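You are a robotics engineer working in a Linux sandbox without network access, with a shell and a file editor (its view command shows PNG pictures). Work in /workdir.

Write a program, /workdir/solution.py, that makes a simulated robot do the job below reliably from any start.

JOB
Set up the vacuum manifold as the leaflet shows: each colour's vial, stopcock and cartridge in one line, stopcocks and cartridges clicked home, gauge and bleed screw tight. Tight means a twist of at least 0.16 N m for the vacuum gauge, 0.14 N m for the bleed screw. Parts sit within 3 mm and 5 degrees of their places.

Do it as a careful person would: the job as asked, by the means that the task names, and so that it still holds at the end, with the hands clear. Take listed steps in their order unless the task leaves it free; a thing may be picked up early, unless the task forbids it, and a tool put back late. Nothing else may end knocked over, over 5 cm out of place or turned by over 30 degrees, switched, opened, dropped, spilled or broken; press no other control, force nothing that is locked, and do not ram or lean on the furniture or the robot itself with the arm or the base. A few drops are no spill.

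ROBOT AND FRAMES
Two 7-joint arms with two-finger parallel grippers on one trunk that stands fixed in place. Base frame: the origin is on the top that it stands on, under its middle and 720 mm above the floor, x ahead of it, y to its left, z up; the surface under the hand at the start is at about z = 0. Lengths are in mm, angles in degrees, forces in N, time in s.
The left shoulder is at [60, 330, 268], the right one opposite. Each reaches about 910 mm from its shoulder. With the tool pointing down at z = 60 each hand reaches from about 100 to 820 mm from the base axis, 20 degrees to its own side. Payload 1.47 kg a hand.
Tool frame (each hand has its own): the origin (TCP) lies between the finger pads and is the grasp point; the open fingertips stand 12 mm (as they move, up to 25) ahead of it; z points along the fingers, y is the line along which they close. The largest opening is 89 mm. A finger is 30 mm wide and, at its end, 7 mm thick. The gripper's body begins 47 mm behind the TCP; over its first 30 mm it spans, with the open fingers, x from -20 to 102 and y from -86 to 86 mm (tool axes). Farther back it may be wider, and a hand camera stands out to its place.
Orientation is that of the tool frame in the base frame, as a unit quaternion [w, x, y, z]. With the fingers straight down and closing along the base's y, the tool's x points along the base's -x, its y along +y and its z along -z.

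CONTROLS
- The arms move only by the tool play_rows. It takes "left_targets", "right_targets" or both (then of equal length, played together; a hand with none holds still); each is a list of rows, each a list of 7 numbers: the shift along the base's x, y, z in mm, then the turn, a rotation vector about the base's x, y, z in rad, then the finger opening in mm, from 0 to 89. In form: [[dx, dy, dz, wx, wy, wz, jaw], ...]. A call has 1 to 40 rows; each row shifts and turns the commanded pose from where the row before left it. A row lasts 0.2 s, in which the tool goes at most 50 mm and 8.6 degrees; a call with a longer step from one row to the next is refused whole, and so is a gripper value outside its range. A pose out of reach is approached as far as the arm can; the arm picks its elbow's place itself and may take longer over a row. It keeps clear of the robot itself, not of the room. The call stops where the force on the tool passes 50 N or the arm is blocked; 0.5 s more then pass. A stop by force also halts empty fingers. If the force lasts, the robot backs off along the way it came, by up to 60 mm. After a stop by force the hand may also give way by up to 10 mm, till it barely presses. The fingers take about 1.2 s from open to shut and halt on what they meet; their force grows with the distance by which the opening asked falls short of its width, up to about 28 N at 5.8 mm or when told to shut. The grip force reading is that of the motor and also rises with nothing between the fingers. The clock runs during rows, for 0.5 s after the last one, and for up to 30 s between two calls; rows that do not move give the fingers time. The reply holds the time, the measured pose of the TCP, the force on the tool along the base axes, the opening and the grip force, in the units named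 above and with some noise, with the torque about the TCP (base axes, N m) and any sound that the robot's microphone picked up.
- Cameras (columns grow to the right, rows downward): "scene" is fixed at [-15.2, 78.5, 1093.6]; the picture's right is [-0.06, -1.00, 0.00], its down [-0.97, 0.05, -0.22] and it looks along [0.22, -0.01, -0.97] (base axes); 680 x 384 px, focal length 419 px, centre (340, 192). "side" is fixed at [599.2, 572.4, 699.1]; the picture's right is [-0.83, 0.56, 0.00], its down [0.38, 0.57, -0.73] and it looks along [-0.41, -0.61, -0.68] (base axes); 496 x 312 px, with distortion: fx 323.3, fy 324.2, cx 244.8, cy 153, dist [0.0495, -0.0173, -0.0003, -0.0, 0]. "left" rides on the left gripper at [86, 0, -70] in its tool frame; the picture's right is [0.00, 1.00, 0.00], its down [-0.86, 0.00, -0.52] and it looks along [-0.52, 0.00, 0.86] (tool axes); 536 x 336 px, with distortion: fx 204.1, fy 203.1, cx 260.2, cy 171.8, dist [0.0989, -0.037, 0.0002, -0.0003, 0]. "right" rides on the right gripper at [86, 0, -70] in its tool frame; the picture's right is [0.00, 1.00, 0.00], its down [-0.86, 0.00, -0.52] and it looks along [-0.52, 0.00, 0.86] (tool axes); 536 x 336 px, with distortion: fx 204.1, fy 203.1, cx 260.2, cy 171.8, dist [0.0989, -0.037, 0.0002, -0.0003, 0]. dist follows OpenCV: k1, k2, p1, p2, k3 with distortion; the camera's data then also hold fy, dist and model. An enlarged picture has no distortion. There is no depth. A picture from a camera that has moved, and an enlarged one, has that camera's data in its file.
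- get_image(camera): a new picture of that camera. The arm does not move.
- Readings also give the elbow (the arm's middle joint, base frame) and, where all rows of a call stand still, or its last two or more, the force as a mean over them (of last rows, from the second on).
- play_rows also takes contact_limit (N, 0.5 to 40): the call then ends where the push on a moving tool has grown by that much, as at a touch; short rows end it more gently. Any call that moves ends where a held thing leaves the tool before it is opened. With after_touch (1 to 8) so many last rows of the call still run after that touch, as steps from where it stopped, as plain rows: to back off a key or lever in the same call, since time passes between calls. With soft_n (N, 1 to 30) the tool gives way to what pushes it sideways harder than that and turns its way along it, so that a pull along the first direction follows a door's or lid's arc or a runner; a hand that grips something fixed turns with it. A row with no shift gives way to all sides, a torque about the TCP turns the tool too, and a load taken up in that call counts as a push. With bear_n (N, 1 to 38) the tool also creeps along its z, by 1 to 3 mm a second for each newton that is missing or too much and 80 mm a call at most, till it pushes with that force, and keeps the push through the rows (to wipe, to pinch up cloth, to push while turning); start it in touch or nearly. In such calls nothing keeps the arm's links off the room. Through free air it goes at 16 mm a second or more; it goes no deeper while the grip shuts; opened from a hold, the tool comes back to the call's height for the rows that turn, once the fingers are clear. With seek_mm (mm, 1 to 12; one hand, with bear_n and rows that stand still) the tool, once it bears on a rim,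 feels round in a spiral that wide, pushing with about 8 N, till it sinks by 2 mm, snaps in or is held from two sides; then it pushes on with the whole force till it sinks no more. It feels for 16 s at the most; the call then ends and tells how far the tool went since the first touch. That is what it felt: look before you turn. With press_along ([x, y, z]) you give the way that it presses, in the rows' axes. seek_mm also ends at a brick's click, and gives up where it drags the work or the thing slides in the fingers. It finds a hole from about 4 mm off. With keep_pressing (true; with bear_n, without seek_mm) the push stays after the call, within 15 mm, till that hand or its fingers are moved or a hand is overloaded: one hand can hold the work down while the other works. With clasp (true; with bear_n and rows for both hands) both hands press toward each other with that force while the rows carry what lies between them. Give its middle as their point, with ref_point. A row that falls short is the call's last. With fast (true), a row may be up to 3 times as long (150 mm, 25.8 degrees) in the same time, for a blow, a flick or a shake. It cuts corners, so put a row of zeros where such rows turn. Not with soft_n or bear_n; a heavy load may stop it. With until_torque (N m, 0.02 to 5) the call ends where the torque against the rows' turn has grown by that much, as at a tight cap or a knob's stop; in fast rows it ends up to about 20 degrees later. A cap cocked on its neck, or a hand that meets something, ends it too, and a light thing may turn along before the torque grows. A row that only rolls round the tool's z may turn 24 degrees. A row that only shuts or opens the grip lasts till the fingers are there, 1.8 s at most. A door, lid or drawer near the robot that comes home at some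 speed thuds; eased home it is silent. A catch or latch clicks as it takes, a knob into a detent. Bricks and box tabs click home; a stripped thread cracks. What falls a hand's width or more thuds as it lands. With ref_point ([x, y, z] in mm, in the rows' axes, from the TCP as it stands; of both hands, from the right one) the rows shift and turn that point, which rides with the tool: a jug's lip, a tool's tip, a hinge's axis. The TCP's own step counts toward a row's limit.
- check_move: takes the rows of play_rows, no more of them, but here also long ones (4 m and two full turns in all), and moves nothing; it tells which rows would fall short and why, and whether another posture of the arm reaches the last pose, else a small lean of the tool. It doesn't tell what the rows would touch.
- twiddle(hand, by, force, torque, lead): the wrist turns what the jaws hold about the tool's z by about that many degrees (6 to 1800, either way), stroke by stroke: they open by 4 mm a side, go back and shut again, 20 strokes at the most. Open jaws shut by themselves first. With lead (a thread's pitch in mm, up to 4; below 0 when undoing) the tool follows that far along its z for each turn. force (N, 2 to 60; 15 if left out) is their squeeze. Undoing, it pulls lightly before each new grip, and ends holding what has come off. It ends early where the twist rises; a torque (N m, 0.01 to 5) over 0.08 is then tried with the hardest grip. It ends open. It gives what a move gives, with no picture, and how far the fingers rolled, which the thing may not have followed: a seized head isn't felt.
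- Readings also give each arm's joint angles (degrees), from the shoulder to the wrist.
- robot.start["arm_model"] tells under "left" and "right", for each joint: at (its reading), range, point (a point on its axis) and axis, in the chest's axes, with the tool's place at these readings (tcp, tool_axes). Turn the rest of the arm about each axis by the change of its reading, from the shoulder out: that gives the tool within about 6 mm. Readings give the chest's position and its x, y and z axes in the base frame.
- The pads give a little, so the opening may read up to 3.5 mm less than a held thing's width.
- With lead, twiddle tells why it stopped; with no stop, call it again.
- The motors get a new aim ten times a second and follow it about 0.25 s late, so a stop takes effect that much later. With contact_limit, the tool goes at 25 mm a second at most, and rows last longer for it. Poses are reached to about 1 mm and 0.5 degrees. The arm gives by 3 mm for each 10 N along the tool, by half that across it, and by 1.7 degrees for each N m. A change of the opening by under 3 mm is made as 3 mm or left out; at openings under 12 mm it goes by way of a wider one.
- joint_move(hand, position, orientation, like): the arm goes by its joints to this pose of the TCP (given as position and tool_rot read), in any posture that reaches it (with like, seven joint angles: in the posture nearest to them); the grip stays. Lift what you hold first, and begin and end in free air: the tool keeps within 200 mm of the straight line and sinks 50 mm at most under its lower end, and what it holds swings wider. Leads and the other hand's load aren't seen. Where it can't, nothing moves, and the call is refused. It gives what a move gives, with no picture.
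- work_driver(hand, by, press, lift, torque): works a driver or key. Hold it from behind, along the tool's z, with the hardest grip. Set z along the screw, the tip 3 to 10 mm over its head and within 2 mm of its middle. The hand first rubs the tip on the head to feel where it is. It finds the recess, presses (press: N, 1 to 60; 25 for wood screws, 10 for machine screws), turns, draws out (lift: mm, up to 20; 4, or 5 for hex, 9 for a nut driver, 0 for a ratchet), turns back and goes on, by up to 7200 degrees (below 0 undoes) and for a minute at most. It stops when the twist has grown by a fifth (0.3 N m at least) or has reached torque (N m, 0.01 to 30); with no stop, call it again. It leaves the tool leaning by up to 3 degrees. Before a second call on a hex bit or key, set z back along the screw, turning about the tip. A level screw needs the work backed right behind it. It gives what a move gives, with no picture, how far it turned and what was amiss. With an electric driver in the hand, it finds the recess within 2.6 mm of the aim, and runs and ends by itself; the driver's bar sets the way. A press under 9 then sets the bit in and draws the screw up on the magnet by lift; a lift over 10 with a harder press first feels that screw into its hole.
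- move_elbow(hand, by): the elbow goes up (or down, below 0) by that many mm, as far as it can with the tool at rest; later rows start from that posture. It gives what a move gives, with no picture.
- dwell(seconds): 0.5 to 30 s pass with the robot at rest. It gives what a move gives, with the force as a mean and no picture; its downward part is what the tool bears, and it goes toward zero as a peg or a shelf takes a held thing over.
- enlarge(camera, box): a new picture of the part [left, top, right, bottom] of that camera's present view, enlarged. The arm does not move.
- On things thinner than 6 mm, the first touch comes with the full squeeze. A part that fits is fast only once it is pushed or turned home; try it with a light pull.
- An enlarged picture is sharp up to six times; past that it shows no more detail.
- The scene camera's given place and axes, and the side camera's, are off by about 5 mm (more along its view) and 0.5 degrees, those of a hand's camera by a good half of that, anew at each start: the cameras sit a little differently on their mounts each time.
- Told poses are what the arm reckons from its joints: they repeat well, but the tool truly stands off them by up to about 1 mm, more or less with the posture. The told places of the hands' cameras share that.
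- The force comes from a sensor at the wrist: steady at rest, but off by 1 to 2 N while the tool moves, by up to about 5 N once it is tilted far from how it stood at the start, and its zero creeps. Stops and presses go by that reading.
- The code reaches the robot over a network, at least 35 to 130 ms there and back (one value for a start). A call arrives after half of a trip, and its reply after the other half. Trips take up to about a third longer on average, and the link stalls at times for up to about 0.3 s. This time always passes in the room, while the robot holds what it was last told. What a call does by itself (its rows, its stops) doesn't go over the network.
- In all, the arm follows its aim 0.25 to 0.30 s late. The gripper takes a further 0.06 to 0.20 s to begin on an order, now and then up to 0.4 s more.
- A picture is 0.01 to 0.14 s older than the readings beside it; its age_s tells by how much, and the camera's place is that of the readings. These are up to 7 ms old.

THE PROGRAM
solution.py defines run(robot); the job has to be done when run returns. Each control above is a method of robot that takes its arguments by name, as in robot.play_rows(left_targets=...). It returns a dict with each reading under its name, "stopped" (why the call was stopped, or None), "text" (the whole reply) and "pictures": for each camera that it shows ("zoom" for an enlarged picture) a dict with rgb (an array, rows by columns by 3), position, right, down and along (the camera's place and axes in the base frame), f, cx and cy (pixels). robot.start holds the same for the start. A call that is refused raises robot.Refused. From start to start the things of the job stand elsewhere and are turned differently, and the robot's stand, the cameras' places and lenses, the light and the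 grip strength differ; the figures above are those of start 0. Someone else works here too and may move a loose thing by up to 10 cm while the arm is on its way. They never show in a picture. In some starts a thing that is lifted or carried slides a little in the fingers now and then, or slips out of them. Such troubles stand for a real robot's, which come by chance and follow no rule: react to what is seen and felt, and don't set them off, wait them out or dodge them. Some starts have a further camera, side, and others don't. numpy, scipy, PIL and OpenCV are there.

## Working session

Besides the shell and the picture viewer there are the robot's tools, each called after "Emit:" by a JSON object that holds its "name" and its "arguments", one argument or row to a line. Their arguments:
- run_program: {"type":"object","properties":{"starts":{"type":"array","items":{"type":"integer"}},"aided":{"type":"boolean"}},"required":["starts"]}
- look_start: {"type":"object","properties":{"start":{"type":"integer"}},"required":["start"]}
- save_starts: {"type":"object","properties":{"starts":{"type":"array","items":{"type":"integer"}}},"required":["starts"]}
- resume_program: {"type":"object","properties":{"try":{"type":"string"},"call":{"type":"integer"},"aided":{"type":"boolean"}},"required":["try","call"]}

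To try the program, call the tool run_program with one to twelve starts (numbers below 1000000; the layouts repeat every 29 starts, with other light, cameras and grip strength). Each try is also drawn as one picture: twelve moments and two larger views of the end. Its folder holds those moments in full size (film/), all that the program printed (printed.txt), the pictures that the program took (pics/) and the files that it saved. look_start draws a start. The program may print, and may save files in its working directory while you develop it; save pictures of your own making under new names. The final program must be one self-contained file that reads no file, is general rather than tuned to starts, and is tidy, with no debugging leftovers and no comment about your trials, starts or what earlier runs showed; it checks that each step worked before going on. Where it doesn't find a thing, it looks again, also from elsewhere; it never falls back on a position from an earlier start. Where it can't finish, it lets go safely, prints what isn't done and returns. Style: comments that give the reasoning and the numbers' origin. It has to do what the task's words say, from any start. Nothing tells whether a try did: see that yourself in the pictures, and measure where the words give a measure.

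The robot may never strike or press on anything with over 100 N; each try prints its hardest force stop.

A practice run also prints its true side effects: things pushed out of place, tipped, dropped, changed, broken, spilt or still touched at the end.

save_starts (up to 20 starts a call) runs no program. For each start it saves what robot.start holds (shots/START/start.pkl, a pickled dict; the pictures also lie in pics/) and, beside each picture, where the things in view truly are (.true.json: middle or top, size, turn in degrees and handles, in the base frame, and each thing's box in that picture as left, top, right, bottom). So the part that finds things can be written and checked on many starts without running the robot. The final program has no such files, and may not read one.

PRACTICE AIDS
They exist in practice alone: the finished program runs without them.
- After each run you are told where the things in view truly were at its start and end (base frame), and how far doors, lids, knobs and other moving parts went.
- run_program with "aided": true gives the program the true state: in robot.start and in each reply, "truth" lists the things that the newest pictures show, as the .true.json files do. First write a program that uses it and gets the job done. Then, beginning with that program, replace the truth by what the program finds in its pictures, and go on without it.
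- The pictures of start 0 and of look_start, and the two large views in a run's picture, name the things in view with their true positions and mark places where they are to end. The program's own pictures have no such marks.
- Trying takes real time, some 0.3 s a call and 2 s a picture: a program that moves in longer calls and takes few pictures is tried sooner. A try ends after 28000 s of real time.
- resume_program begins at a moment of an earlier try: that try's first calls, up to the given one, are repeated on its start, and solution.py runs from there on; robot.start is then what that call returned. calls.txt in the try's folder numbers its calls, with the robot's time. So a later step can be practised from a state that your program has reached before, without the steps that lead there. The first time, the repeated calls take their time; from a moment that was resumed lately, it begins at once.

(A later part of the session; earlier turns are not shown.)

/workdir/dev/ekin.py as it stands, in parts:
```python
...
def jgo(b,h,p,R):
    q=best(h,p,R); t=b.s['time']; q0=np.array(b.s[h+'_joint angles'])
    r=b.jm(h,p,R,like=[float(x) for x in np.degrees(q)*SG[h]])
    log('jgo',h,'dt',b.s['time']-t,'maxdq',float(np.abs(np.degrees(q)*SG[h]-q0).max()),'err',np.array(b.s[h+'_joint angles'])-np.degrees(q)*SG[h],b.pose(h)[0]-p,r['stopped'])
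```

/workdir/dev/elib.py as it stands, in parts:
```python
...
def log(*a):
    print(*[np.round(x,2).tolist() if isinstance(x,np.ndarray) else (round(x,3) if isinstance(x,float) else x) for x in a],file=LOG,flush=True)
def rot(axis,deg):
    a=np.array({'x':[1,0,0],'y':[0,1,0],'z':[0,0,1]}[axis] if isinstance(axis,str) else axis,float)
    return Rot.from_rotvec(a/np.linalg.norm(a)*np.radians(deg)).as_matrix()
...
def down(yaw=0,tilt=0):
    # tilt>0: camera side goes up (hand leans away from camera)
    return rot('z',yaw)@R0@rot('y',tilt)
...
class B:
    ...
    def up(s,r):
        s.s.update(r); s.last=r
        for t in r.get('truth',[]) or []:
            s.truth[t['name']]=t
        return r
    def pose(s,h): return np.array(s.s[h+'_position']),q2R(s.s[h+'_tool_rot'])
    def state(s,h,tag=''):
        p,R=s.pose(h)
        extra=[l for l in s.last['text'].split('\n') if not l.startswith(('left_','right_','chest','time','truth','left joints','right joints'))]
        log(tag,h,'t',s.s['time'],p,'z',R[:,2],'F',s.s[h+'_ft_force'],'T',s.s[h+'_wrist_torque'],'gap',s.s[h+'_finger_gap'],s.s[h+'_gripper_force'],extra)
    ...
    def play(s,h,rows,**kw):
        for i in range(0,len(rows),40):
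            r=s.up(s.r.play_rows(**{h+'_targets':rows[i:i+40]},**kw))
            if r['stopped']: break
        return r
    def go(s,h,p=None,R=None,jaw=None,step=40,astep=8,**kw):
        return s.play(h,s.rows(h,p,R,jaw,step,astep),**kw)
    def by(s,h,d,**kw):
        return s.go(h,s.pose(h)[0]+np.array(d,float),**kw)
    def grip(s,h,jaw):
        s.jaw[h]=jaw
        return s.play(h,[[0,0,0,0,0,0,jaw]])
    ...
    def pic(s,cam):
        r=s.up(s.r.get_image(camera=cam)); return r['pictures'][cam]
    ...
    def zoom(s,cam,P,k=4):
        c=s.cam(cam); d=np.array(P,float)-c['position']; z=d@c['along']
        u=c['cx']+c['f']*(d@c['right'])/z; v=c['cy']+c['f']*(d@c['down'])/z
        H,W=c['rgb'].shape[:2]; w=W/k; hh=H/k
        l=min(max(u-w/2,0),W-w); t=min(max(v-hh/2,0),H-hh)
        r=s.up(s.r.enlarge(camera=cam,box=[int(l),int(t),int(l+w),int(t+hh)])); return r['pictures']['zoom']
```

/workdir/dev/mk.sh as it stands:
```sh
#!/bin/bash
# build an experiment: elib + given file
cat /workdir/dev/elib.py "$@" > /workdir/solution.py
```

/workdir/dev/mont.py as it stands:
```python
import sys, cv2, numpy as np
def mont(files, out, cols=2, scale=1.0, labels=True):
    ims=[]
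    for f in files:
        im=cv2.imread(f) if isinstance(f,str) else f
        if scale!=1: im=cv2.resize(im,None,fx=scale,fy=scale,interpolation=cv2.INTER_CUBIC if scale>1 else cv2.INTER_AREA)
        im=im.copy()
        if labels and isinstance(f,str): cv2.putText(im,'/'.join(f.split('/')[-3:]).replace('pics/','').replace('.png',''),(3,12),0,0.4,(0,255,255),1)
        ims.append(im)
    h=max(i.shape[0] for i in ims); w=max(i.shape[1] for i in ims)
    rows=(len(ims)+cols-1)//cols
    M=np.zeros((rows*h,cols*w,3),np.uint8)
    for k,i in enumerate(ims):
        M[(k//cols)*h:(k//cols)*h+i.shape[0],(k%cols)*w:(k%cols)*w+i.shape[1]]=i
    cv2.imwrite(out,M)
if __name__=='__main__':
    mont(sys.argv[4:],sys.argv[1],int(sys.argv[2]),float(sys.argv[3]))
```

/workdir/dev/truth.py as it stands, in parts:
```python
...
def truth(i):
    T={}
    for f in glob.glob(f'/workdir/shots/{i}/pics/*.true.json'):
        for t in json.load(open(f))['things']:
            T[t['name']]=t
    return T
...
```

```bash
cd /workdir; d=$(ls -d runs/* | tail -1); cut -c1-400 $d/log.txt; python3 dev/mont.py view/a.png 4 0.9 $(ls $d/pics/*zoom.png | grep -v 000_)
```

```text
jgo right dt 5.0 maxdq 212.5 err [-1.23, -0.07, 1.12, 0.05, 0.69, 0.02, -0.7] [-0.18, 0.0, -0.1] None
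grip right t 97.4 [385.3, -321.4, 26.4] z [0.0, 0.0, -1.0] F [0.7, -0.4, -0.1] T [0.05, 0.11, 0.01] gap 18.4 28.7 []
[[-0.0, 0.0, 1.0, -2.82], [1.0, 0.0, 0.0, -2.7], [-0.0, 1.0, -0.0, 19.91], [0.0, 0.0, 0.0, 1.0]]
jgo right dt 3.9 maxdq 149.0 err [0.33, -0.19, -0.2, 0.24, -0.04, -0.35, -0.2] [-0.5, 0.3, -0.4] None
jgo left dt 1.5 maxdq 33.67 err [0.79, 0.24, -0.58, -0.23, -0.47, -0.11, 0.5] [0.55, -0.67, 0.02] None
30 every row is in reach
26 every row is in reach
22 every row is in reach
20 every row is in reach
18 every row is in reach
16 every row is in reach
at left t 108.8 [329.3, -55.8, 296.1] z [-0.0, -0.71, -0.71] F [0.0, 0.1, 0.0] T [0.01, 0.01, 0.01] gap 31.6 0.1 []
[329.07, -55.53, 295.88]
B grip left t 110.5 [329.6, -55.8, 296.5] z [-0.0, -0.71, -0.7] F [0.8, -0.3, 0.4] T [0.01, -0.01, -0.05] gap 18.0 27.5 []
 right t 110.5 [329.3, -99.8, 279.2] z [0.0, 0.71, -0.71] F [0.2, -0.2, -0.8] T [0.09, 0.11, 0.2] gap 18.0 28.0 []
A open left t 111.8 [329.4, -55.8, 296.3] z [-0.0, -0.71, -0.7] F [0.0, -0.2, 0.3] T [0.08, 0.0, 0.02] gap 18.0 27.6 []
[[-0.0, 1.0, -0.01, 1.19], [1.0, 0.0, -0.0, -2.93], [-0.0, -0.01, -1.0, 46.16], [0.0, 0.0, 0.0, 1.0]]
jgo right dt 1.8 maxdq 36.763 err [1.07, -0.21, -0.98, 0.12, -0.54, -0.18, 0.4] [-0.1, -0.2, -0.1] None
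jgo left dt 3.7 maxdq 139.7 err [-0.22, 0.08, 0.19, -0.06, 0.06, 0.07, 0.0] [0.19, -0.29, -0.16] None
touch left t 122.3 [269.9, 39.9, 156.8] z [-0.0, 0.0, -1.0] F [0.1, -0.4, 0.8] T [0.06, 0.01, 0.01] gap 18.0 28.0 ["stopped in row 7 (left hand): the force on the tool changed by as much as was asked; the commanded pose now lies on the row's line, as far along as the tool got"]
[272.64, 38.92, 110.63]
bear 6 left t 124.2 [269.4, 39.5, 151.0] z [-0.0, 0.0, -1.0] F [-0.5, -0.2, 3.0] T [0.04, -0.02, 0.01] gap 18.0 27.9 []
[272.14, 38.52, 104.83]
bear 10 left t 126.1 [269.7, 38.6, 150.4] z [-0.0, 0.0, -1.0] F [-2.8, 1.2, 10.2] T [0.11, 0.06, 0.01] gap 18.0 27.8 []
[272.44, 37.48, 104.23]
bear 15 left t 127.9 [269.5, 38.0, 149.3] z [-0.0, -0.0, -1.0] F [-4.9, 1.2, 14.5] T [0.1, 0.19, -0.02] gap 18.0 28.0 ['heard: snap']
[272.3, 36.68, 103.14]
bear 20 left t 129.9 [269.7, 37.8, 149.2] z [-0.0, -0.0, -1.0] F [-4.5, 4.0, 20.7] T [0.12, 0.2, -0.05] gap 18.0 28.1 []
[272.56, 36.42, 103.04]
{'name': 'green stopcock', 'centre': [270.0, 38.0, 118.0], 'size': [13.0, 18.0, 28.0], 'yaw': -70.0, 'tilt': 2, 'foot_top_z': [104.0, 132.0]}
pull left t 131.3 [269.8, 37.6, 149.2] z [0.0, -0.0, -1.0] F [-1.9, 0.8, 11.9] T [-0.08, 0.17, -0.08] gap 18.0 27.7 []
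turn left t 133.7 [270.4, 36.9, 147.0] z [0.0, 0.0, -1.0] F [-3.3, -0.8, 14.8] T [0.02, 0.11, -0.15] gap 18.4 27.6 []
{'name': 'green stopcock', 'centre': [270.0, 38.0, 118.0], 'size': [13.0, 18.0, 28.0], 'yaw': -69.0, 'tilt': 0, 'foot_top_z': [104.0, 132.0]}
{'name': 'green stopcock', 'centre': [270.0, 38.0, 118.0], 'size': [13.0, 18.0, 28.0], 'yaw': -70.0, 'tilt': 0, 'foot_top_z': [104.0, 132.0]} {'name': 'manifold lid', 'centre': [279.0, 60.0, 105.0], 'size': [250.0, 82.0, 38.0], 'yaw': -90.0, 'tilt': 0, 'foot_top_z': [86.0, 124.0]}
```

View /workdir/view/a.png

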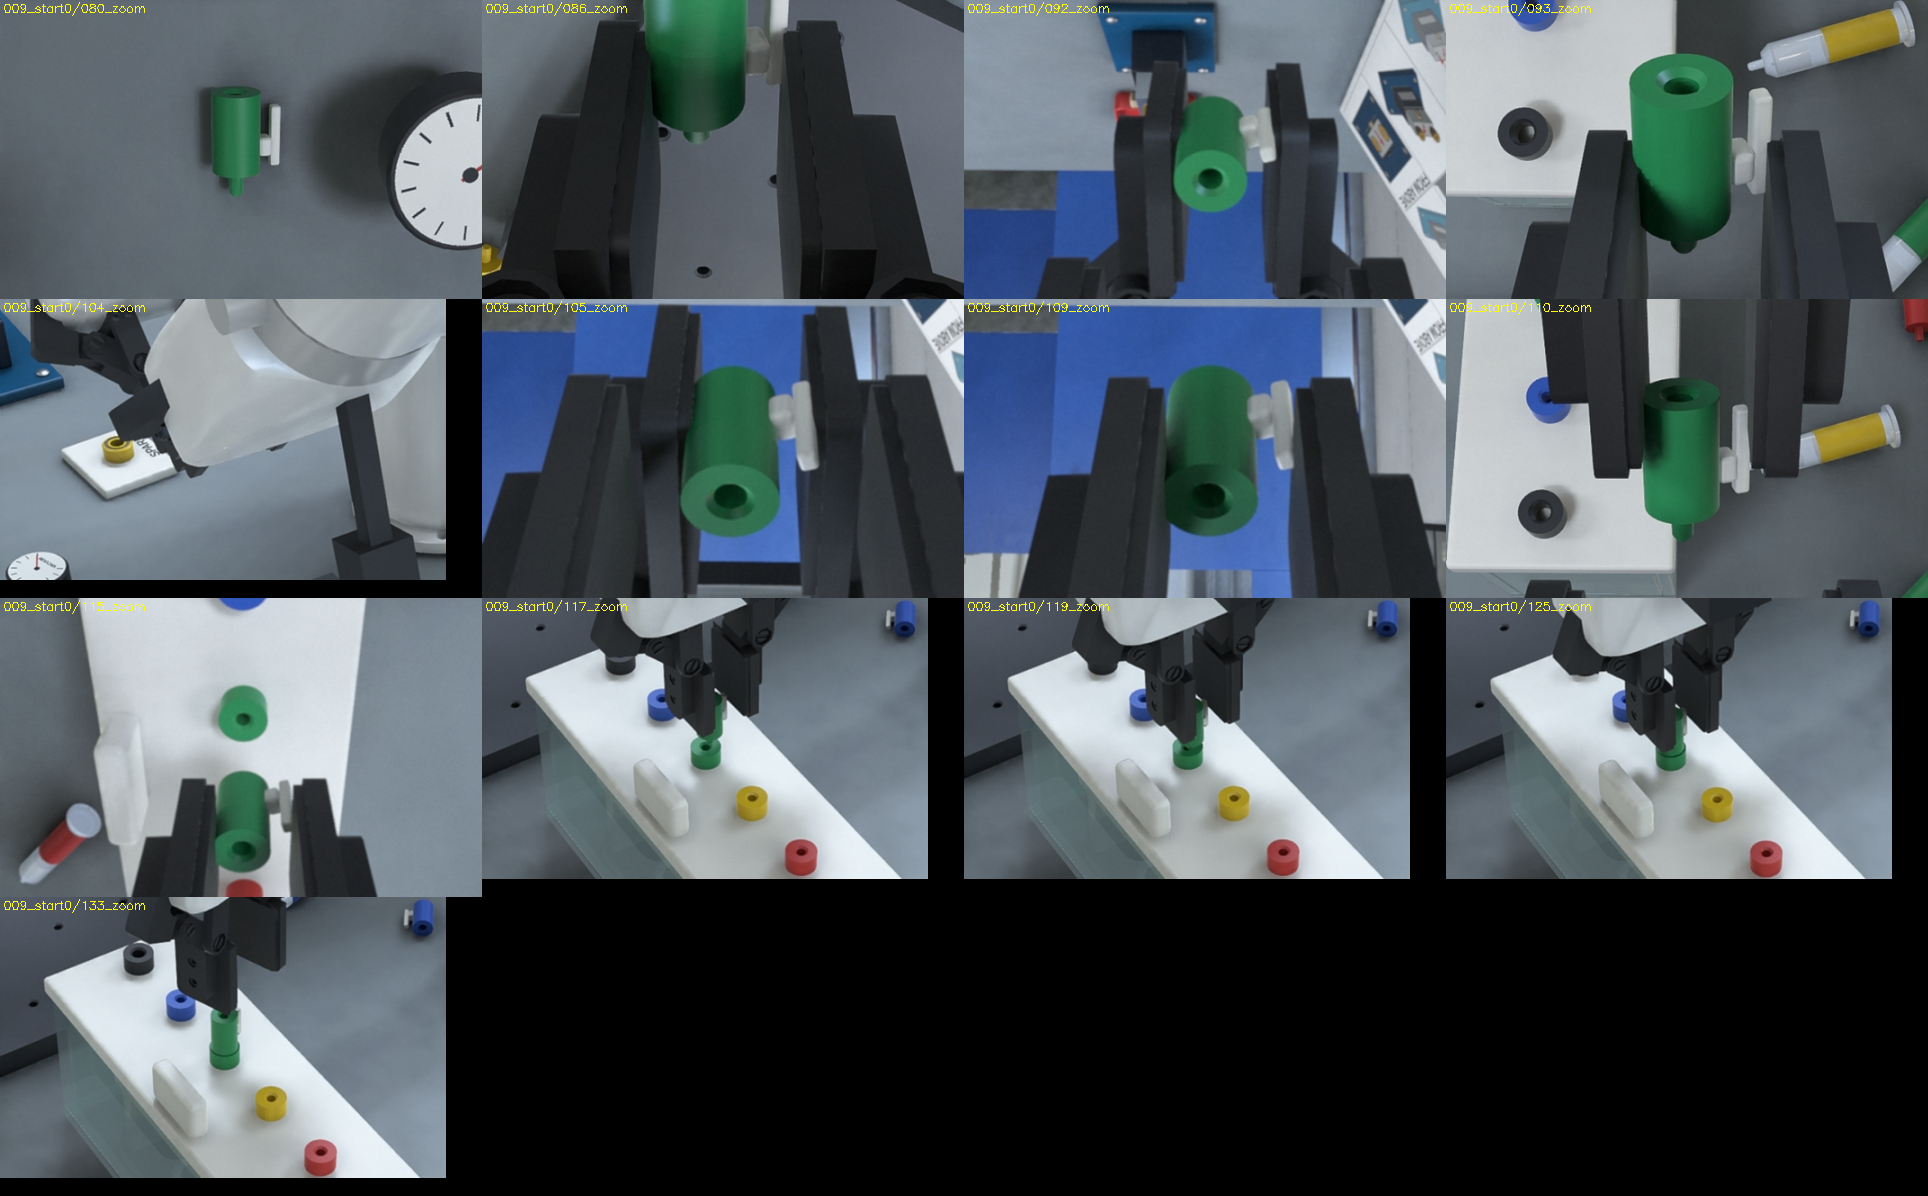

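```bash
cd /workdir
tail -4 runs/009_start0/calls.txt
cat > dev/e6.py <<'EOF'
def port(k):
    return np.array([279,59.7,0])+rot('z',-90.5)@np.array([k,-6,0])
def T(p,R):
    M=np.eye(4);M[:3,:3]=R;M[:3,3]=p;return M
def u(d): return np.array([np.cos(np.radians(d)),np.sin(np.radians(d)),0])
inv=np.linalg.inv
def run(robot):
    b=B(robot); A,Bh='right','left'
    jgo(b,Bh,[330,200,300],down(200))
    z=-u(-135)*np.cos(.05)+[0,0,.05]; x=u(-45); c=np.array([415,-79,9]); P=T(c-36.5*z,np.stack([x,np.cross(z,x),z],1))
    g=P[:3,3]+36*z; g[2]=27; R=down(45)
    jgo(b,A,g+[0,0,170],R); b.grip(A,30); b.zoom(A,c,3); b.go(A,g+[0,0,5]); b.go(A,g); b.grip(A,0); b.state(A,'grip')
    GA=inv(T(*b.pose(A)))@P
    b.by(A,[0,0,170]); b.zoom(A,b.pose(A)[0]+[0,0,-19],2)
    zB=np.array([0,-1,-1])/2**.5; zA=np.array([0,1,-1])/2**.5
    RA=np.stack([-zB,np.cross(zA,-zB),zA],1)
    if (GA[:3,2]@[1,0,0])<0: RA=RA@rot('z',180)
    pA=np.array([330,-100,280.])
    jgo(b,A,pA,RA); W=T(*b.pose(A))@GA
    zB=-W[:3,2]; xB=zA-(zA@zB)*zB; xB/=np.linalg.norm(xB)
    RB=np.stack([xB,np.cross(zB,xB),zB],1)
    pB=lambda s: (W@[0,0,s+25.5,1])[:3]
    jgo(b,Bh,pB(110),RB); b.grip(Bh,34); b.zoom(Bh,(W@[0,0,45,1])[:3],3)
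    b.go(Bh,pB(78),RB); b.go(Bh,pB(58),RB,step=5,contact_limit=4); b.state(Bh,'at')
    b.grip(Bh,0); b.state(Bh,'B grip'); GB=inv(T(*b.pose(Bh)))@T(*b.pose(A))@GA
    b.grip(A,32); b.by(A,-zA*40); b.zoom(Bh,(W@[0,0,40,1])[:3],3); b.zoom(A,(W@[0,0,40,1])[:3],2); log(GB)
    jgo(b,A,[330,-330,250],down(-90))
    R=down(180)
    tip=port(21)+[1.5,1,0]; p=lambda z: tip+[0,0,z]-R@GB[:3,3]
    jgo(b,Bh,p(190),R); b.go(Bh,p(155),R); b.zoom(Bh,tip+[0,0,165],3);  b.go(Bh,p(137),R); b.zoom('side',tip+[0,0,160],5)
    b.go(Bh,p(126),R,step=1,contact_limit=3); b.state(Bh,'touch'); log((T(*b.pose(Bh))@GB)[:3,3])
    for f in (6,12,16,20):
        b.play(Bh,[[0,0,0,0,0,0,0]]*6,bear_n=f,soft_n=2); b.state(Bh,'bear %d'%f);  log((T(*b.pose(Bh))@GB)[:3,3])
        if 'snap' in b.last['text']: break
    b.zoom('side',tip+[0,0,160],5)
    b.grip(Bh,34); b.by(Bh,[0,0,60]);b.zoom('side',tip+[0,0,160],5);  log(b.truth['green cartridge'],b.truth['manifold lid'])
    # bleed screw
    h='left'
    jgo(b,h,[200,-150,260],down(0)); b.go(h,[125,-175,140],down(0)); b.zoom(h,[39,-175,20],4); b.state(h,'look')
    b.go(h,[39,-175,140],down(0),jaw=42); b.zoom(h,[39,-175,20],5); b.go(h,[39,-175,42]); b.grip(h,0); b.state(h,'grip'); b.by(h,[0,0,140]); b.zoom(h,b.pose(h)[0]+[0,0,-25],4); b.zoom('scene',b.pose(h)[0]+[0,0,-25],6)
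    p=port(105)
    jgo(b,h,p+[0,0,220],down(0)); b.go(h,p+[0,0,160]); b.zoom('side',p+[0,0,120],6); b.zoom(h,p+[0,0,120],4)
    b.go(h,p+[0,0,135],step=2,contact_limit=4); b.state(h,'touch')
    for k in range(5):
        b.play(h,[[0,0,0,0,0,-np.radians(20),0]]*(6 if k==0 else 12),bear_n=4,until_torque=0.1); b.state(h,'roll'); log(b.s[h+'_joint angles'][6])
        if b.last['stopped']: break
        b.grip(h,34); b.play(h,[[0,0,0,0,0,np.radians(24),34]]*10); b.grip(h,0); b.state(h,'regrip')
    b.up(robot.twiddle(hand=h,by=360,force=15,torque=0.18,lead=1.0)); b.state(h,'twiddle')
    b.jaw[h]=b.s[h+'_finger_gap']; b.by(h,[0,0,60]); b.zoom('side',p+[0,0,120],6); log(b.truth['bleed screw'],b.truth['manifold lid'])
EOF
dev/mk.sh dev/ekin.py dev/e6.py
```

```text
107 133.8 s get_image
108 135.5 s play_rows
109 136.3 s play_rows
110 136.4 s enlarge
```

Emit:
{"name": "resume_program", "arguments": {
  "try": "runs/009_start0",
  "call": 109,
  "aided": true
}}

```text
start 0: the program ran to its end; ended at 219 s after 60 calls; force stops 0; side effects: none; picture: runs/010_start0/film.png
truly, at the start (base frame, mm): manifold lid middle [131.0, 59.0, 19.0], turned 93.0 degrees; red collection vial middle [347.0, 313.0, 42.0], turned -76.0 degrees; yellow collection vial middle [258.0, 290.0, 42.0], turned -76.0 degrees; green collection vial middle [392.0, 324.0, 42.0], turned -76.0 degrees; blue collection vial middle [303.0, 301.0, 42.0], turned -76.0 degrees; vacuum gauge middle [345.0, -359.0, 19.0], turned -73.0 degrees; bleed screw middle [39.0, -175.0, 15.0], turned -120.0 degrees; red stopcock middle [437.0, 77.0, 6.0], turned -179.0 degrees; yellow stopcock middle [366.0, -88.0, 5.0], turned -163.0 degrees; green stopcock middle [391.0, -331.0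, 6.0], turned 29.0 degrees; blue stopcock middle [45.0, -93.0, 6.0], turned 142.0 degrees; red cartridge middle [392.0, 191.0, 9.0], turned 47.0 degrees; yellow cartridge middle [383.0, 8.0, 9.0], turned -164.0 degrees; green cartridge middle [415.0, -79.0, 9.0], turned -135.0 degrees; blue cartridge middle [106.0, -154.0, 9.0], turned 15.0 degrees; leaflet middle [559.0, 60.0, 133.0], turned -90.0 degrees
truly, at the end (base frame, mm): manifold lid middle [279.0, 60.0, 105.0], turned -91.0 degrees; vacuum gauge middle [345.0, -359.0, 19.0], turned -73.0 degrees; bleed screw middle [39.0, -175.0, 15.0], turned -120.0 degrees; red stopcock middle [437.0, 77.0, 6.0], turned -179.0 degrees; yellow stopcock middle [366.0, -88.0, 5.0], turned -163.0 degrees; green stopcock middle [270.0, 39.0, 118.0], turned -72.0 degrees; blue stopcock middle [45.0, -93.0, 6.0], turned 142.0 degrees; red cartridge middle [392.0, 191.0, 9.0], turned 47.0 degrees; yellow cartridge middle [383.0, 8.0, 9.0], turned -164.0 degrees; green cartridge middle [272.0, 40.0, 162.0], turned -177.0 degrees; blue cartridge middle [106.0, -154.0, 9.0], turned 15.0 degrees; manifold tank middle [279.0, 60.0, 46.0], turned -91.0 degrees; fittings holder middle [270.0, -195.0, 8.0], turned -90.0 degrees; new seal middle [230.0, -500.0, 14.0], turned -90.0 degrees; seal rest middle [230.0, -500.0, 7.0], turned -86.0 degrees; leaflet middle [559.0, 60.0, 133.0], turned -90.0 degrees
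```

```bash
cd /workdir; d=$(ls -d runs/* | tail -1); cut -c1-300 $d/log.txt; python3 dev/mont.py view/a.png 4 0.9 $(ls $d/pics/*zoom.png | grep -v 000_)
```

```text
jgo left dt 2.0 maxdq 62.9 err [-1.19, 0.14, 0.87, -0.04, 0.58, -0.07, -0.5] [0.6, -0.2, -0.5] None
jgo right dt 5.9 maxdq 257.5 err [-7.1, -0.22, 6.92, 0.11, 0.88, -0.18, -0.6] [0.05, 0.45, 0.3] None
grip right t 149.9 [415.2, -79.1, 26.8] z [0.0, -0.0, -1.0] F [0.5, -0.3, 0.0] T [0.03, 0.08, 0.02] gap 15.6 27.7 []
jgo right dt 2.5 maxdq 81.6 err [-1.52, -0.08, 1.09, 0.2, 0.99, 0.48, -0.5] [-0.5, -0.2, 0.0] None
jgo left dt 2.1 maxdq 66.6 err [-0.76, 0.2, 0.52, -0.17, 0.46, 0.31, -0.5] [0.58, 0.17, -0.2] None
at left t 160.0 [328.7, -57.6, 302.8] z [-0.01, -0.67, -0.74] F [0.0, -0.1, 0.2] T [0.04, 0.0, 0.01] gap 33.6 0.0 []
B grip left t 161.4 [329.4, -56.8, 302.9] z [-0.0, -0.67, -0.74] F [2.0, 0.0, -0.2] T [0.06, -0.05, 0.08] gap 20.8 28.0 []
[[0.01, 1.0, 0.0, 0.49], [1.0, -0.01, -0.01, 0.11], [-0.01, 0.0, -1.0, 83.23], [0.0, 0.0, 0.0, 1.0]]
jgo right dt 4.5 maxdq 177.2 err [1.07, -0.11, -0.78, 0.02, -0.64, 0.12, 0.5] [-0.4, 0.0, 0.1] None
jgo left dt 2.2 maxdq 54.5 err [-0.82, -0.13, 0.71, 0.06, 0.15, -0.18, -0.2] [0.37, -0.26, 0.17] None
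touch left t 174.2 [274.3, 39.9, 215.5] z [0.0, -0.0, -1.0] F [0.3, -0.5, 0.3] T [-0.02, 0.01, 0.0] gap 20.8 28.1 ["stopped in row 8 (left hand): the force on the tool changed by as much as was asked; the commanded pose now lies on the row's line, as far along as the tool got"]
[275.12, 39.46, 132.28]
bear 6 left t 176.1 [274.8, 39.2, 213.3] z [-0.01, 0.0, -1.0] F [-0.8, 0.7, 5.4] T [0.09, 0.03, 0.01] gap 20.8 27.5 []
[274.79, 39.42, 130.07]
bear 12 left t 177.9 [274.8, 39.3, 207.8] z [-0.0, 0.0, -1.0] F [-0.6, 0.2, 9.5] T [0.16, 0.02, 0.01] gap 20.8 27.4 ['heard: snap']
[274.96, 39.36, 124.57]
{'name': 'green cartridge', 'centre': [273.0, 39.0, 162.0], 'size': [21.0, 21.0, 73.0], 'yaw': -177.0, 'tilt': 1, 'foot_top_z': [125.0, 198.0]} {'name': 'manifold lid', 'centre': [279.0, 60.0, 105.0], 'size': [250.0, 82.0, 38.0], 'yaw': -91.0, 'tilt': 0, 'foot_top_z': [86.0, 124.0]}
jgo left dt 4.1 maxdq 157.4 err [-6.01, 0.2, 6.32, -0.17, -0.75, 0.06, 0.7] [-0.4, -0.5, -0.3] None
look left t 186.2 [126.0, -175.2, 140.6] z [-0.0, -0.0, -1.0] F [0.3, -0.6, 0.1] T [0.11, 0.05, 0.0] gap 34.0 0.0 ['4.09 times; it has an f, cx and cy of its own']
grip left t 190.0 [122.6, -174.6, 140.1] z [-0.0, -0.0, -1.0] F [0.1, -0.2, -0.2] T [0.04, 0.02, 0.0] gap 0.0 20.8 []
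jgo left dt 1.8 maxdq 24.4 err [4.74, -0.07, -4.59, 0.18, -0.65, -0.19, 0.5] [0.32, 0.14, 0.3] None
touch left t 197.2 [272.5, -44.8, 136.1] z [0.0, 0.0, -1.0] F [-0.1, -0.3, 0.3] T [0.03, -0.02, 0.01] gap 0.0 21.1 []
roll left t 198.4 [272.8, -45.0, 136.0] z [0.0, -0.0, -1.0] F [0.6, 0.2, 6.2] T [0.05, -0.01, -0.02] gap 0.0 21.8 ['left hand out of reach, approached as far as the arm can: row 3 (row 3: joint 7 at its end (1 is at the shoulder); short by 0.0 mm and 4.0 degrees)']
-175.8
regrip left t 204.5 [272.1, -46.3, 133.5] z [0.0, -0.01, -1.0] F [1.0, -3.9, -0.1] T [-0.13, 0.03, 0.03] gap 16.0 28.1 []
roll left t 205.4 [272.4, -46.3, 132.9] z [0.01, -0.0, -1.0] F [0.0, -0.2, 0.0] T [0.06, -0.01, -0.15] gap 16.0 28.2 ['stopped in row 2 (left hand): the torque grew by the amount asked; the commanded pose is now the measured one']
63.6
twiddle left t 218.1 [272.6, -46.8, 133.2] z [0.01, -0.01, -1.0] F [-0.2, -0.3, 0.1] T [0.06, -0.02, 0.0] gap 25.2 0.1 ['fingers rolled: 21.0', 'strokes: 2', 'stopped: the twist at the wrist rose to the torque asked for']
{'name': 'bleed screw', 'centre': [39.0, -175.0, 15.0], 'size': [25.0, 25.0, 30.0], 'yaw': -120.0, 'tilt': 0, 'foot_top_z': [0.0, 30.0]} {'name': 'manifold lid', 'centre': [279.0, 60.0, 105.0], 'size': [250.0, 82.0, 38.0], 'yaw': -91.0, 'tilt': 0, 'foot_top_z': [86.0, 124.0]}
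```

View /workdir/view/a.png

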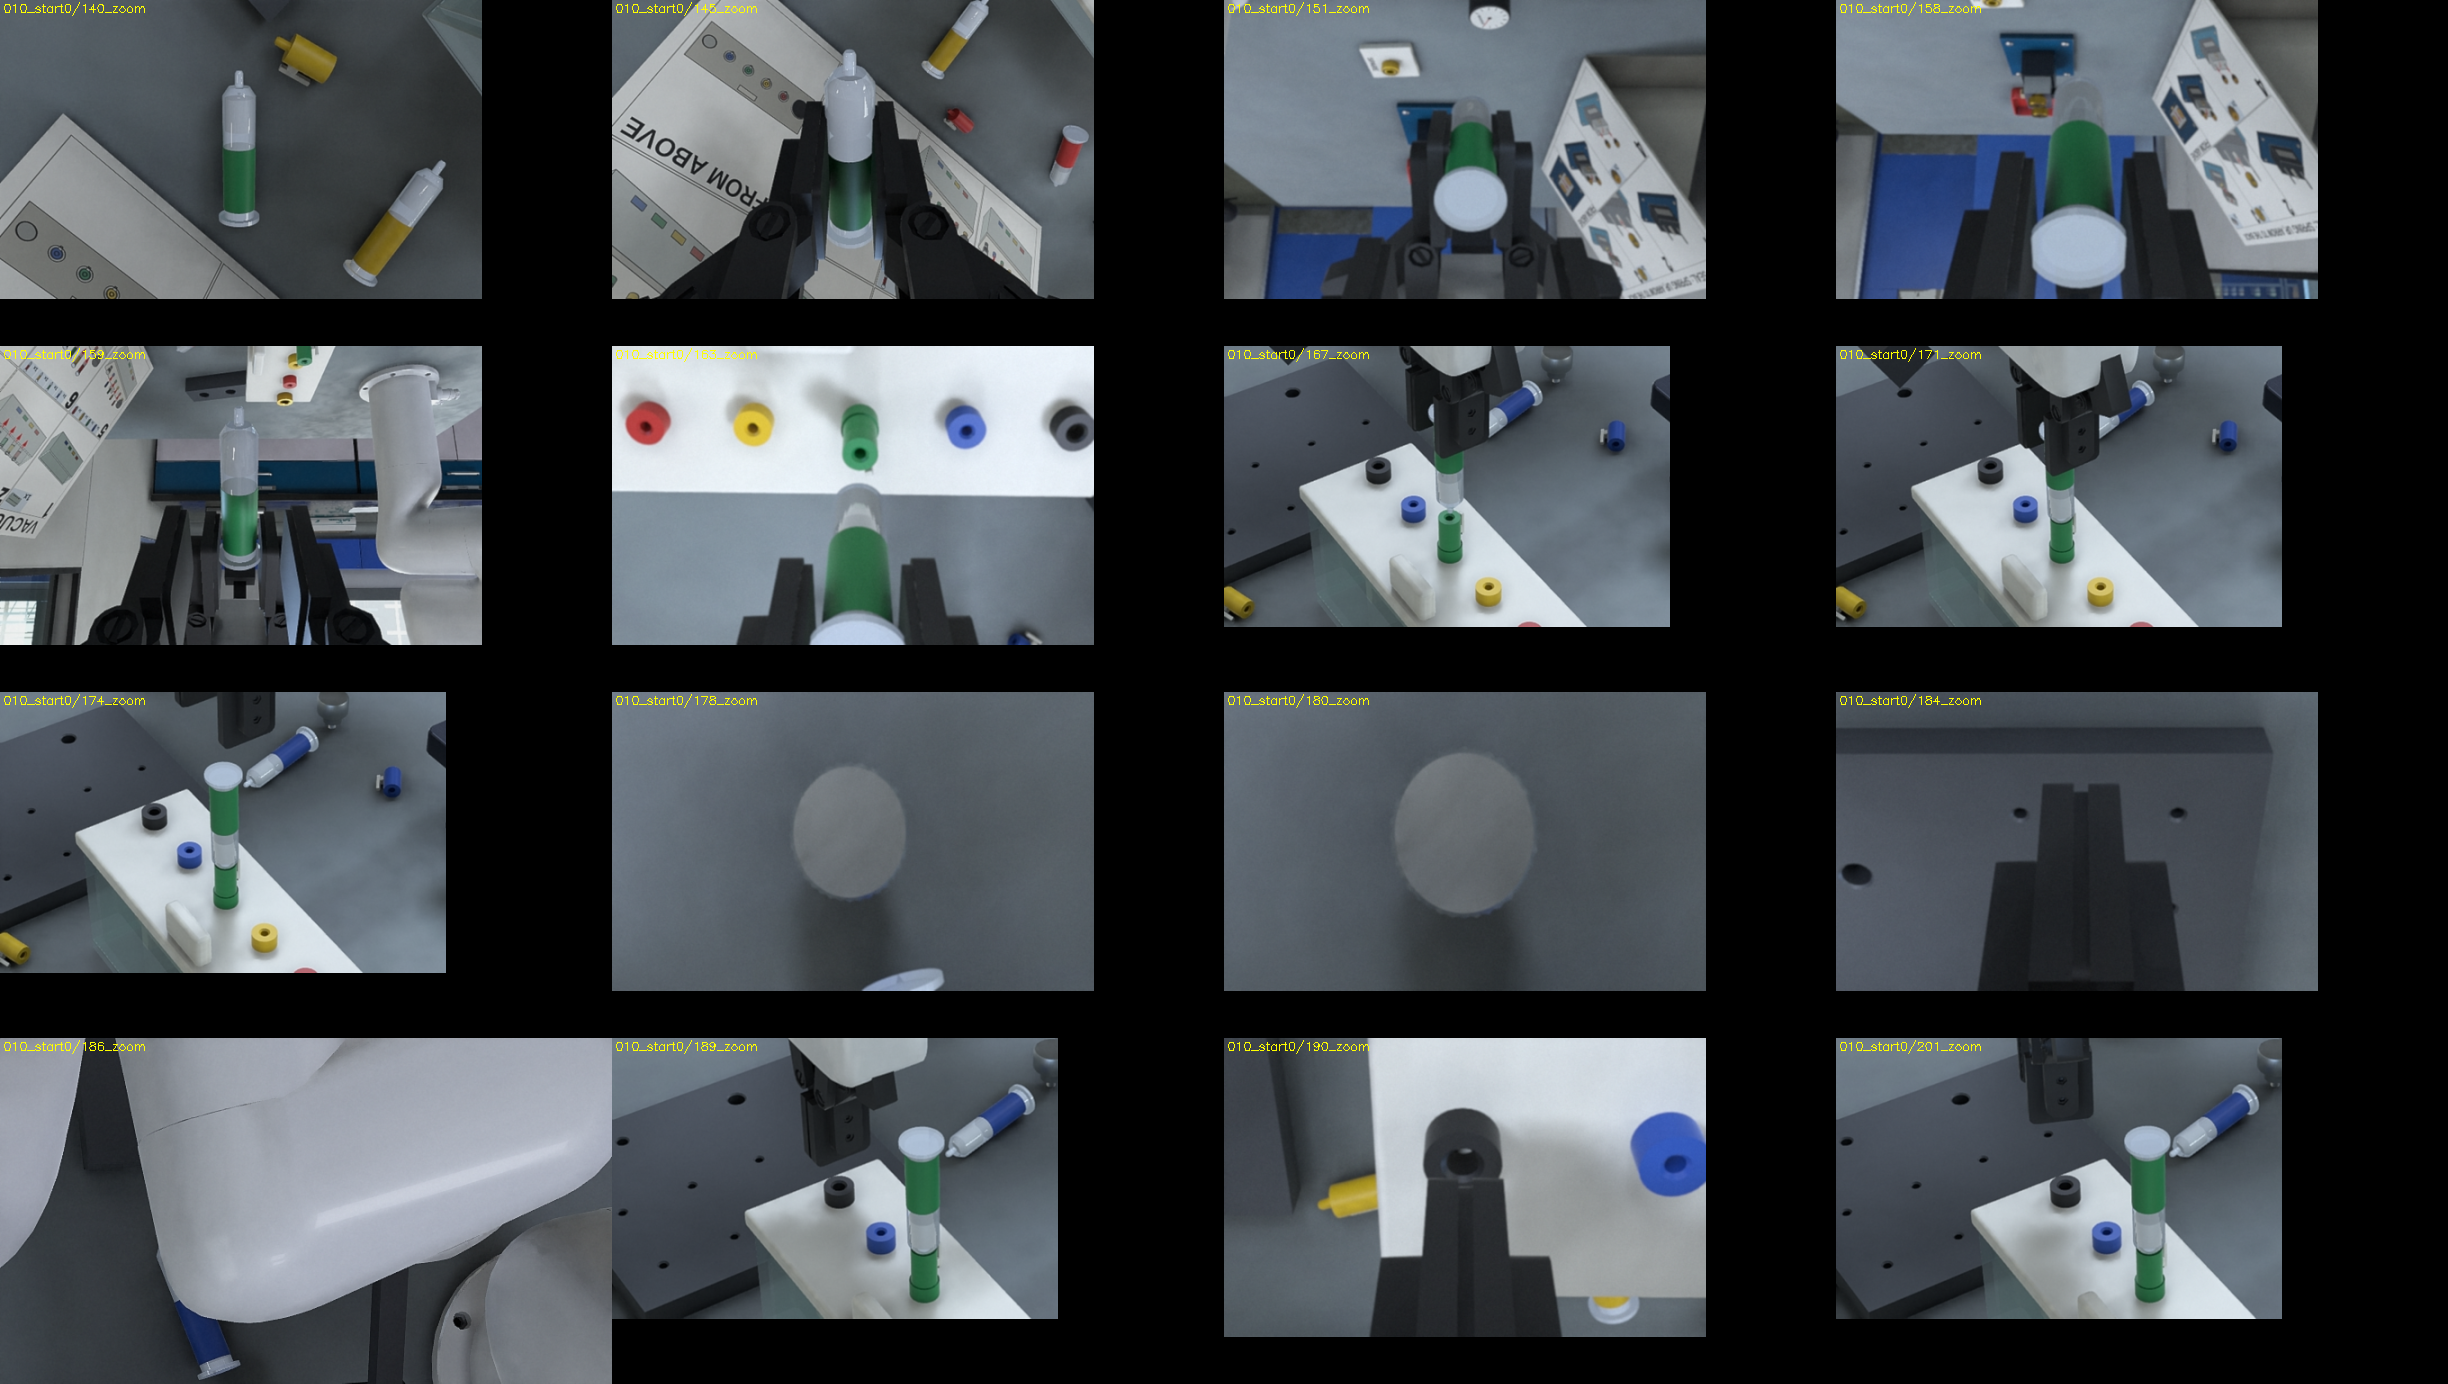

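```bash
cd /workdir
cat > dev/e7.py <<'EOF'
def tiles(b,cam,boxes):
    for bx in boxes: b.r.enlarge(camera=cam,box=bx)
def run(robot):
    b=B(robot)
    jgo(b,'right',[380,-230,440],down(180-360))
    jgo(b,'left',[380,230,440],down(180))
    T=[[l,t,l+214,t+134] for t in (0,110) for l in (0,161,322)]
    for h in('left','right'):
        b.pic(h); tiles(b,h,T)
    jgo(b,'right',[300,-260,400],down(0))
    b.pic('right'); tiles(b,'right',T)
EOF
dev/mk.sh dev/ekin.py dev/e7.py
```

```text
(no output)
```

Emit:
{"name": "run_program", "arguments": {
  "starts": [12,11,27,3]
}}

```text
start 12: the program ran to its end; ended at 13 s after 24 calls; force stops 0; side effects: none; picture: runs/011_start12/film.png
truly, at the start (base frame, mm): manifold lid middle [263.0, 131.0, 19.0], turned 3.0 degrees; red collection vial middle [355.0, 280.0, 42.0], turned -55.0 degrees; yellow collection vial middle [279.0, 228.0, 42.0], turned -55.0 degrees; green collection vial middle [393.0, 306.0, 42.0], turned -55.0 degrees; blue collection vial middle [317.0, 254.0, 42.0], turned -55.0 degrees; vacuum gauge middle [270.0, -527.0, 19.0], turned 167.0 degrees; bleed screw middle [375.0, -88.0, 15.0], turned -137.0 degrees; red stopcock middle [135.0, -169.0, 5.0], turned -165.0 degrees; yellow stopcock middle [348.0, -190.0, 6.0], turned -24.0 degrees; green stopcock middle [344.0, -522.0, 6.0], turned 54.0 degrees; blue stopcock middle [92.0, -411.0, 5.0], turned -57.0 degrees; red cartridge middle [392.0, -39.0, 9.0], turned 171.0 degrees; yellow cartridge middle [186.0, -23.0, 9.0], turned -101.0 degrees; green cartridge middle [185.0, -195.0, 9.0], turned -113.0 degrees; blue cartridge middle [426.0, -306.0, 9.0], turned 96.0 degrees; leaflet middle [559.0,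 -90.0, 133.0], turned -90.0 degrees
truly, at the end (base frame, mm): manifold lid middle [263.0, 131.0, 19.0], turned 3.0 degrees; red collection vial middle [355.0, 280.0, 42.0], turned -55.0 degrees; yellow collection vial middle [279.0, 228.0, 42.0], turned -55.0 degrees; green collection vial middle [393.0, 306.0, 42.0], turned -55.0 degrees; blue collection vial middle [317.0, 254.0, 42.0], turned -55.0 degrees; vacuum gauge middle [270.0, -527.0, 19.0], turned 167.0 degrees; bleed screw middle [375.0, -88.0, 15.0], turned -137.0 degrees; red stopcock middle [135.0, -169.0, 5.0], turned -165.0 degrees; yellow stopcock middle [348.0, -190.0, 6.0], turned -24.0 degrees; green stopcock middle [344.0, -522.0, 6.0], turned 54.0 degrees; blue stopcock middle [92.0, -411.0, 5.0], turned -57.0 degrees; red cartridge middle [392.0, -39.0, 9.0], turned 171.0 degrees; yellow cartridge middle [186.0, -23.0, 9.0], turned -101.0 degrees; green cartridge middle [185.0, -195.0, 9.0], turned -113.0 degrees; blue cartridge middle [426.0, -306.0, 9.0], turned 96.0 degrees; fittings holder middle [270.0, -345.0, 8.0], turned -90.0 degrees

start 11: the program ran to its end; ended at 14 s after 24 calls; force stops 0; side effects: none; picture: runs/011_start11/film.png
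truly, at the start (base frame, mm): manifold lid middle [210.0, 162.0, 19.0], turned 0.0 degrees; red collection vial middle [369.0, 275.0, 42.0], turned -83.0 degrees; yellow collection vial middle [278.0, 264.0, 42.0], turned -83.0 degrees; green collection vial middle [415.0, 281.0, 42.0], turned -83.0 degrees; blue collection vial middle [323.0, 269.0, 42.0], turned -83.0 degrees; vacuum gauge middle [192.0, -410.0, 20.0], turned -2.0 degrees; bleed screw middle [400.0, -202.0, 15.0], turned 145.0 degrees; red stopcock middle [194.0, -145.0, 6.0], turned 105.0 degrees; yellow stopcock middle [385.0, -6.0, 6.0], turned 12.0 degrees; green stopcock middle [203.0, -82.0, 6.0], turned 99.0 degrees; blue stopcock middle [163.0, -230.0, 6.0], turned -137.0 degrees; red cartridge middle [352.0, 35.0, 9.0], turned 63.0 degrees; yellow cartridge middle [389.0, -126.0, 9.0], turned 50.0 degrees; green cartridge middle [58.0, -197.0, 9.0], turned 109.0 degrees; blue cartridge middle [407.0, -465.0, 9.0], turned -21.0 degrees; vial holder middle [346.0, 272.0, 13.0], turned -83.0 degrees
truly, at the end (base frame, mm): manifold lid middle [210.0, 162.0, 19.0], turned 0.0 degrees; red collection vial middle [369.0, 275.0, 42.0], turned -83.0 degrees; yellow collection vial middle [278.0, 264.0, 42.0], turned -83.0 degrees; green collection vial middle [415.0, 281.0, 42.0], turned -83.0 degrees; blue collection vial middle [323.0, 269.0, 42.0], turned -83.0 degrees; vacuum gauge middle [192.0, -410.0, 20.0], turned -2.0 degrees; bleed screw middle [400.0, -202.0, 15.0], turned 145.0 degrees; red stopcock middle [194.0, -145.0, 6.0], turned 105.0 degrees; yellow stopcock middle [385.0, -6.0, 6.0], turned 12.0 degrees; green stopcock middle [203.0, -82.0, 6.0], turned 99.0 degrees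; blue stopcock middle [163.0, -230.0, 6.0], turned -137.0 degrees; red cartridge middle [352.0, 35.0, 9.0], turned 63.0 degrees; yellow cartridge middle [389.0, -126.0, 9.0], turned 50.0 degrees; green cartridge middle [58.0, -197.0, 9.0], turned 109.0 degrees; blue cartridge middle [407.0, -465.0, 9.0], turned -21.0 degrees; fittings holder middle [270.0, -295.0, 8.0], turned -90.0 degrees

start 27: the program ran to its end; ended at 14 s after 24 calls; force stops 0; side effects: none; picture: runs/011_start27/film.png
truly, at the start (base frame, mm): manifold lid middle [147.0, 163.0, 19.0], turned 147.0 degrees; red collection vial middle [436.0, 371.0, 42.0], turned -98.0 degrees; yellow collection vial middle [345.0, 384.0, 42.0], turned -98.0 degrees; green collection vial middle [481.0, 364.0, 42.0], turned -98.0 degrees; blue collection vial middle [390.0, 378.0, 42.0], turned -98.0 degrees; vacuum gauge middle [104.0, -40.0, 19.0], turned -164.0 degrees; bleed screw middle [238.0, -55.0, 15.0], turned -120.0 degrees; red stopcock middle [383.0, -300.0, 5.0], turned -37.0 degrees; yellow stopcock middle [395.0, -47.0, 5.0], turned -60.0 degrees; green stopcock middle [206.0, 33.0, 5.0], turned -34.0 degrees; blue stopcock middle [483.0, -152.0, 6.0], turned 149.0 degrees; red cartridge middle [492.0, -227.0, 9.0], turned -21.0 degrees; yellow cartridge middle [336.0, -388.0, 9.0], turned -78.0 degrees; green cartridge middle [173.0, 2.0, 9.0], turned -80.0 degrees; blue cartridge middle [436.0, -24.0, 9.0], turned 157.0 degrees; manifold tank middle [330.0, 60.0, 46.0], turned -90.0 degrees
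truly, at the end (base frame, mm): manifold lid middle [147.0, 163.0, 19.0], turned 147.0 degrees; red collection vial middle [436.0, 371.0, 42.0], turned -98.0 degrees; yellow collection vial middle [345.0, 384.0, 42.0], turned -98.0 degrees; green collection vial middle [481.0, 364.0, 42.0], turned -98.0 degrees; blue collection vial middle [390.0, 378.0, 42.0], turned -98.0 degrees; vacuum gauge middle [104.0, -40.0, 19.0], turned -164.0 degrees; bleed screw middle [238.0, -55.0, 15.0], turned -120.0 degrees; red stopcock middle [383.0, -300.0, 5.0], turned -37.0 degrees; yellow stopcock middle [395.0, -47.0, 5.0], turned -60.0 degrees; green stopcock middle [206.0, 33.0, 5.0], turned -34.0 degrees; blue stopcock middle [483.0, -152.0, 6.0], turned 149.0 degrees; red cartridge middle [492.0, -227.0, 9.0], turned -21.0 degrees; yellow cartridge middle [336.0, -388.0, 9.0], turned -78.0 degrees; green cartridge middle [173.0, 2.0, 9.0], turned -80.0 degrees; blue cartridge middle [436.0, -24.0, 9.0], turned 157.0 degrees; fittings holder middle [320.0, -195.0, 8.0], turned -90.0 degrees

start 3: the program ran to its end; ended at 13 s after 24 calls; force stops 0; side effects: none; picture: runs/011_start3/film.png
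truly, at the start (base frame, mm): manifold lid middle [345.0, 169.0, 19.0], turned -8.0 degrees; red collection vial middle [409.0, 291.0, 42.0], turned -112.0 degrees; yellow collection vial middle [324.0, 326.0, 42.0], turned -112.0 degrees; green collection vial middle [452.0, 274.0, 42.0], turned -112.0 degrees; blue collection vial middle [367.0, 309.0, 42.0], turned -112.0 degrees; vacuum gauge middle [108.0, 12.0, 19.0], turned -20.0 degrees; bleed screw middle [415.0, -125.0, 15.0], turned 176.0 degrees; red stopcock middle [496.0, -249.0, 5.0], turned -177.0 degrees; yellow stopcock middle [402.0, -177.0, 5.0], turned -6.0 degrees; green stopcock middle [142.0, -197.0, 6.0], turned -15.0 degrees; blue stopcock middle [394.0, -48.0, 6.0], turned -21.0 degrees; red cartridge middle [125.0, -93.0, 9.0], turned 76.0 degrees; yellow cartridge middle [236.0, -108.0, 9.0], turned 81.0 degrees; green cartridge middle [272.0, -403.0, 14.0], turned 30.0 degrees; blue cartridge middle [442.0, 17.0, 9.0], turned 111.0 degrees; manifold tank middle [330.0, -40.0, 46.0], turned -90.0 degrees
truly, at the end (base frame, mm): manifold lid middle [345.0, 169.0, 19.0], turned -8.0 degrees; red collection vial middle [409.0, 291.0, 42.0], turned -112.0 degrees; yellow collection vial middle [324.0, 326.0, 42.0], turned -112.0 degrees; green collection vial middle [452.0, 274.0, 42.0], turned -112.0 degrees; blue collection vial middle [367.0, 309.0, 42.0], turned -112.0 degrees; vacuum gauge middle [108.0, 12.0, 19.0], turned -20.0 degrees; bleed screw middle [415.0, -125.0, 15.0], turned 176.0 degrees; red stopcock middle [496.0, -249.0, 5.0], turned -177.0 degrees; yellow stopcock middle [402.0, -177.0, 5.0], turned -6.0 degrees; green stopcock middle [142.0, -197.0, 6.0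], turned -15.0 degrees; blue stopcock middle [394.0, -48.0, 6.0], turned -21.0 degrees; red cartridge middle [125.0, -93.0, 9.0], turned 76.0 degrees; yellow cartridge middle [236.0, -108.0, 9.0], turned 81.0 degrees; green cartridge middle [272.0, -403.0, 14.0], turned 30.0 degrees; blue cartridge middle [442.0, 17.0, 9.0], turned 111.0 degrees; fittings holder middle [320.0, -295.0, 8.0], turned -90.0 degrees
```

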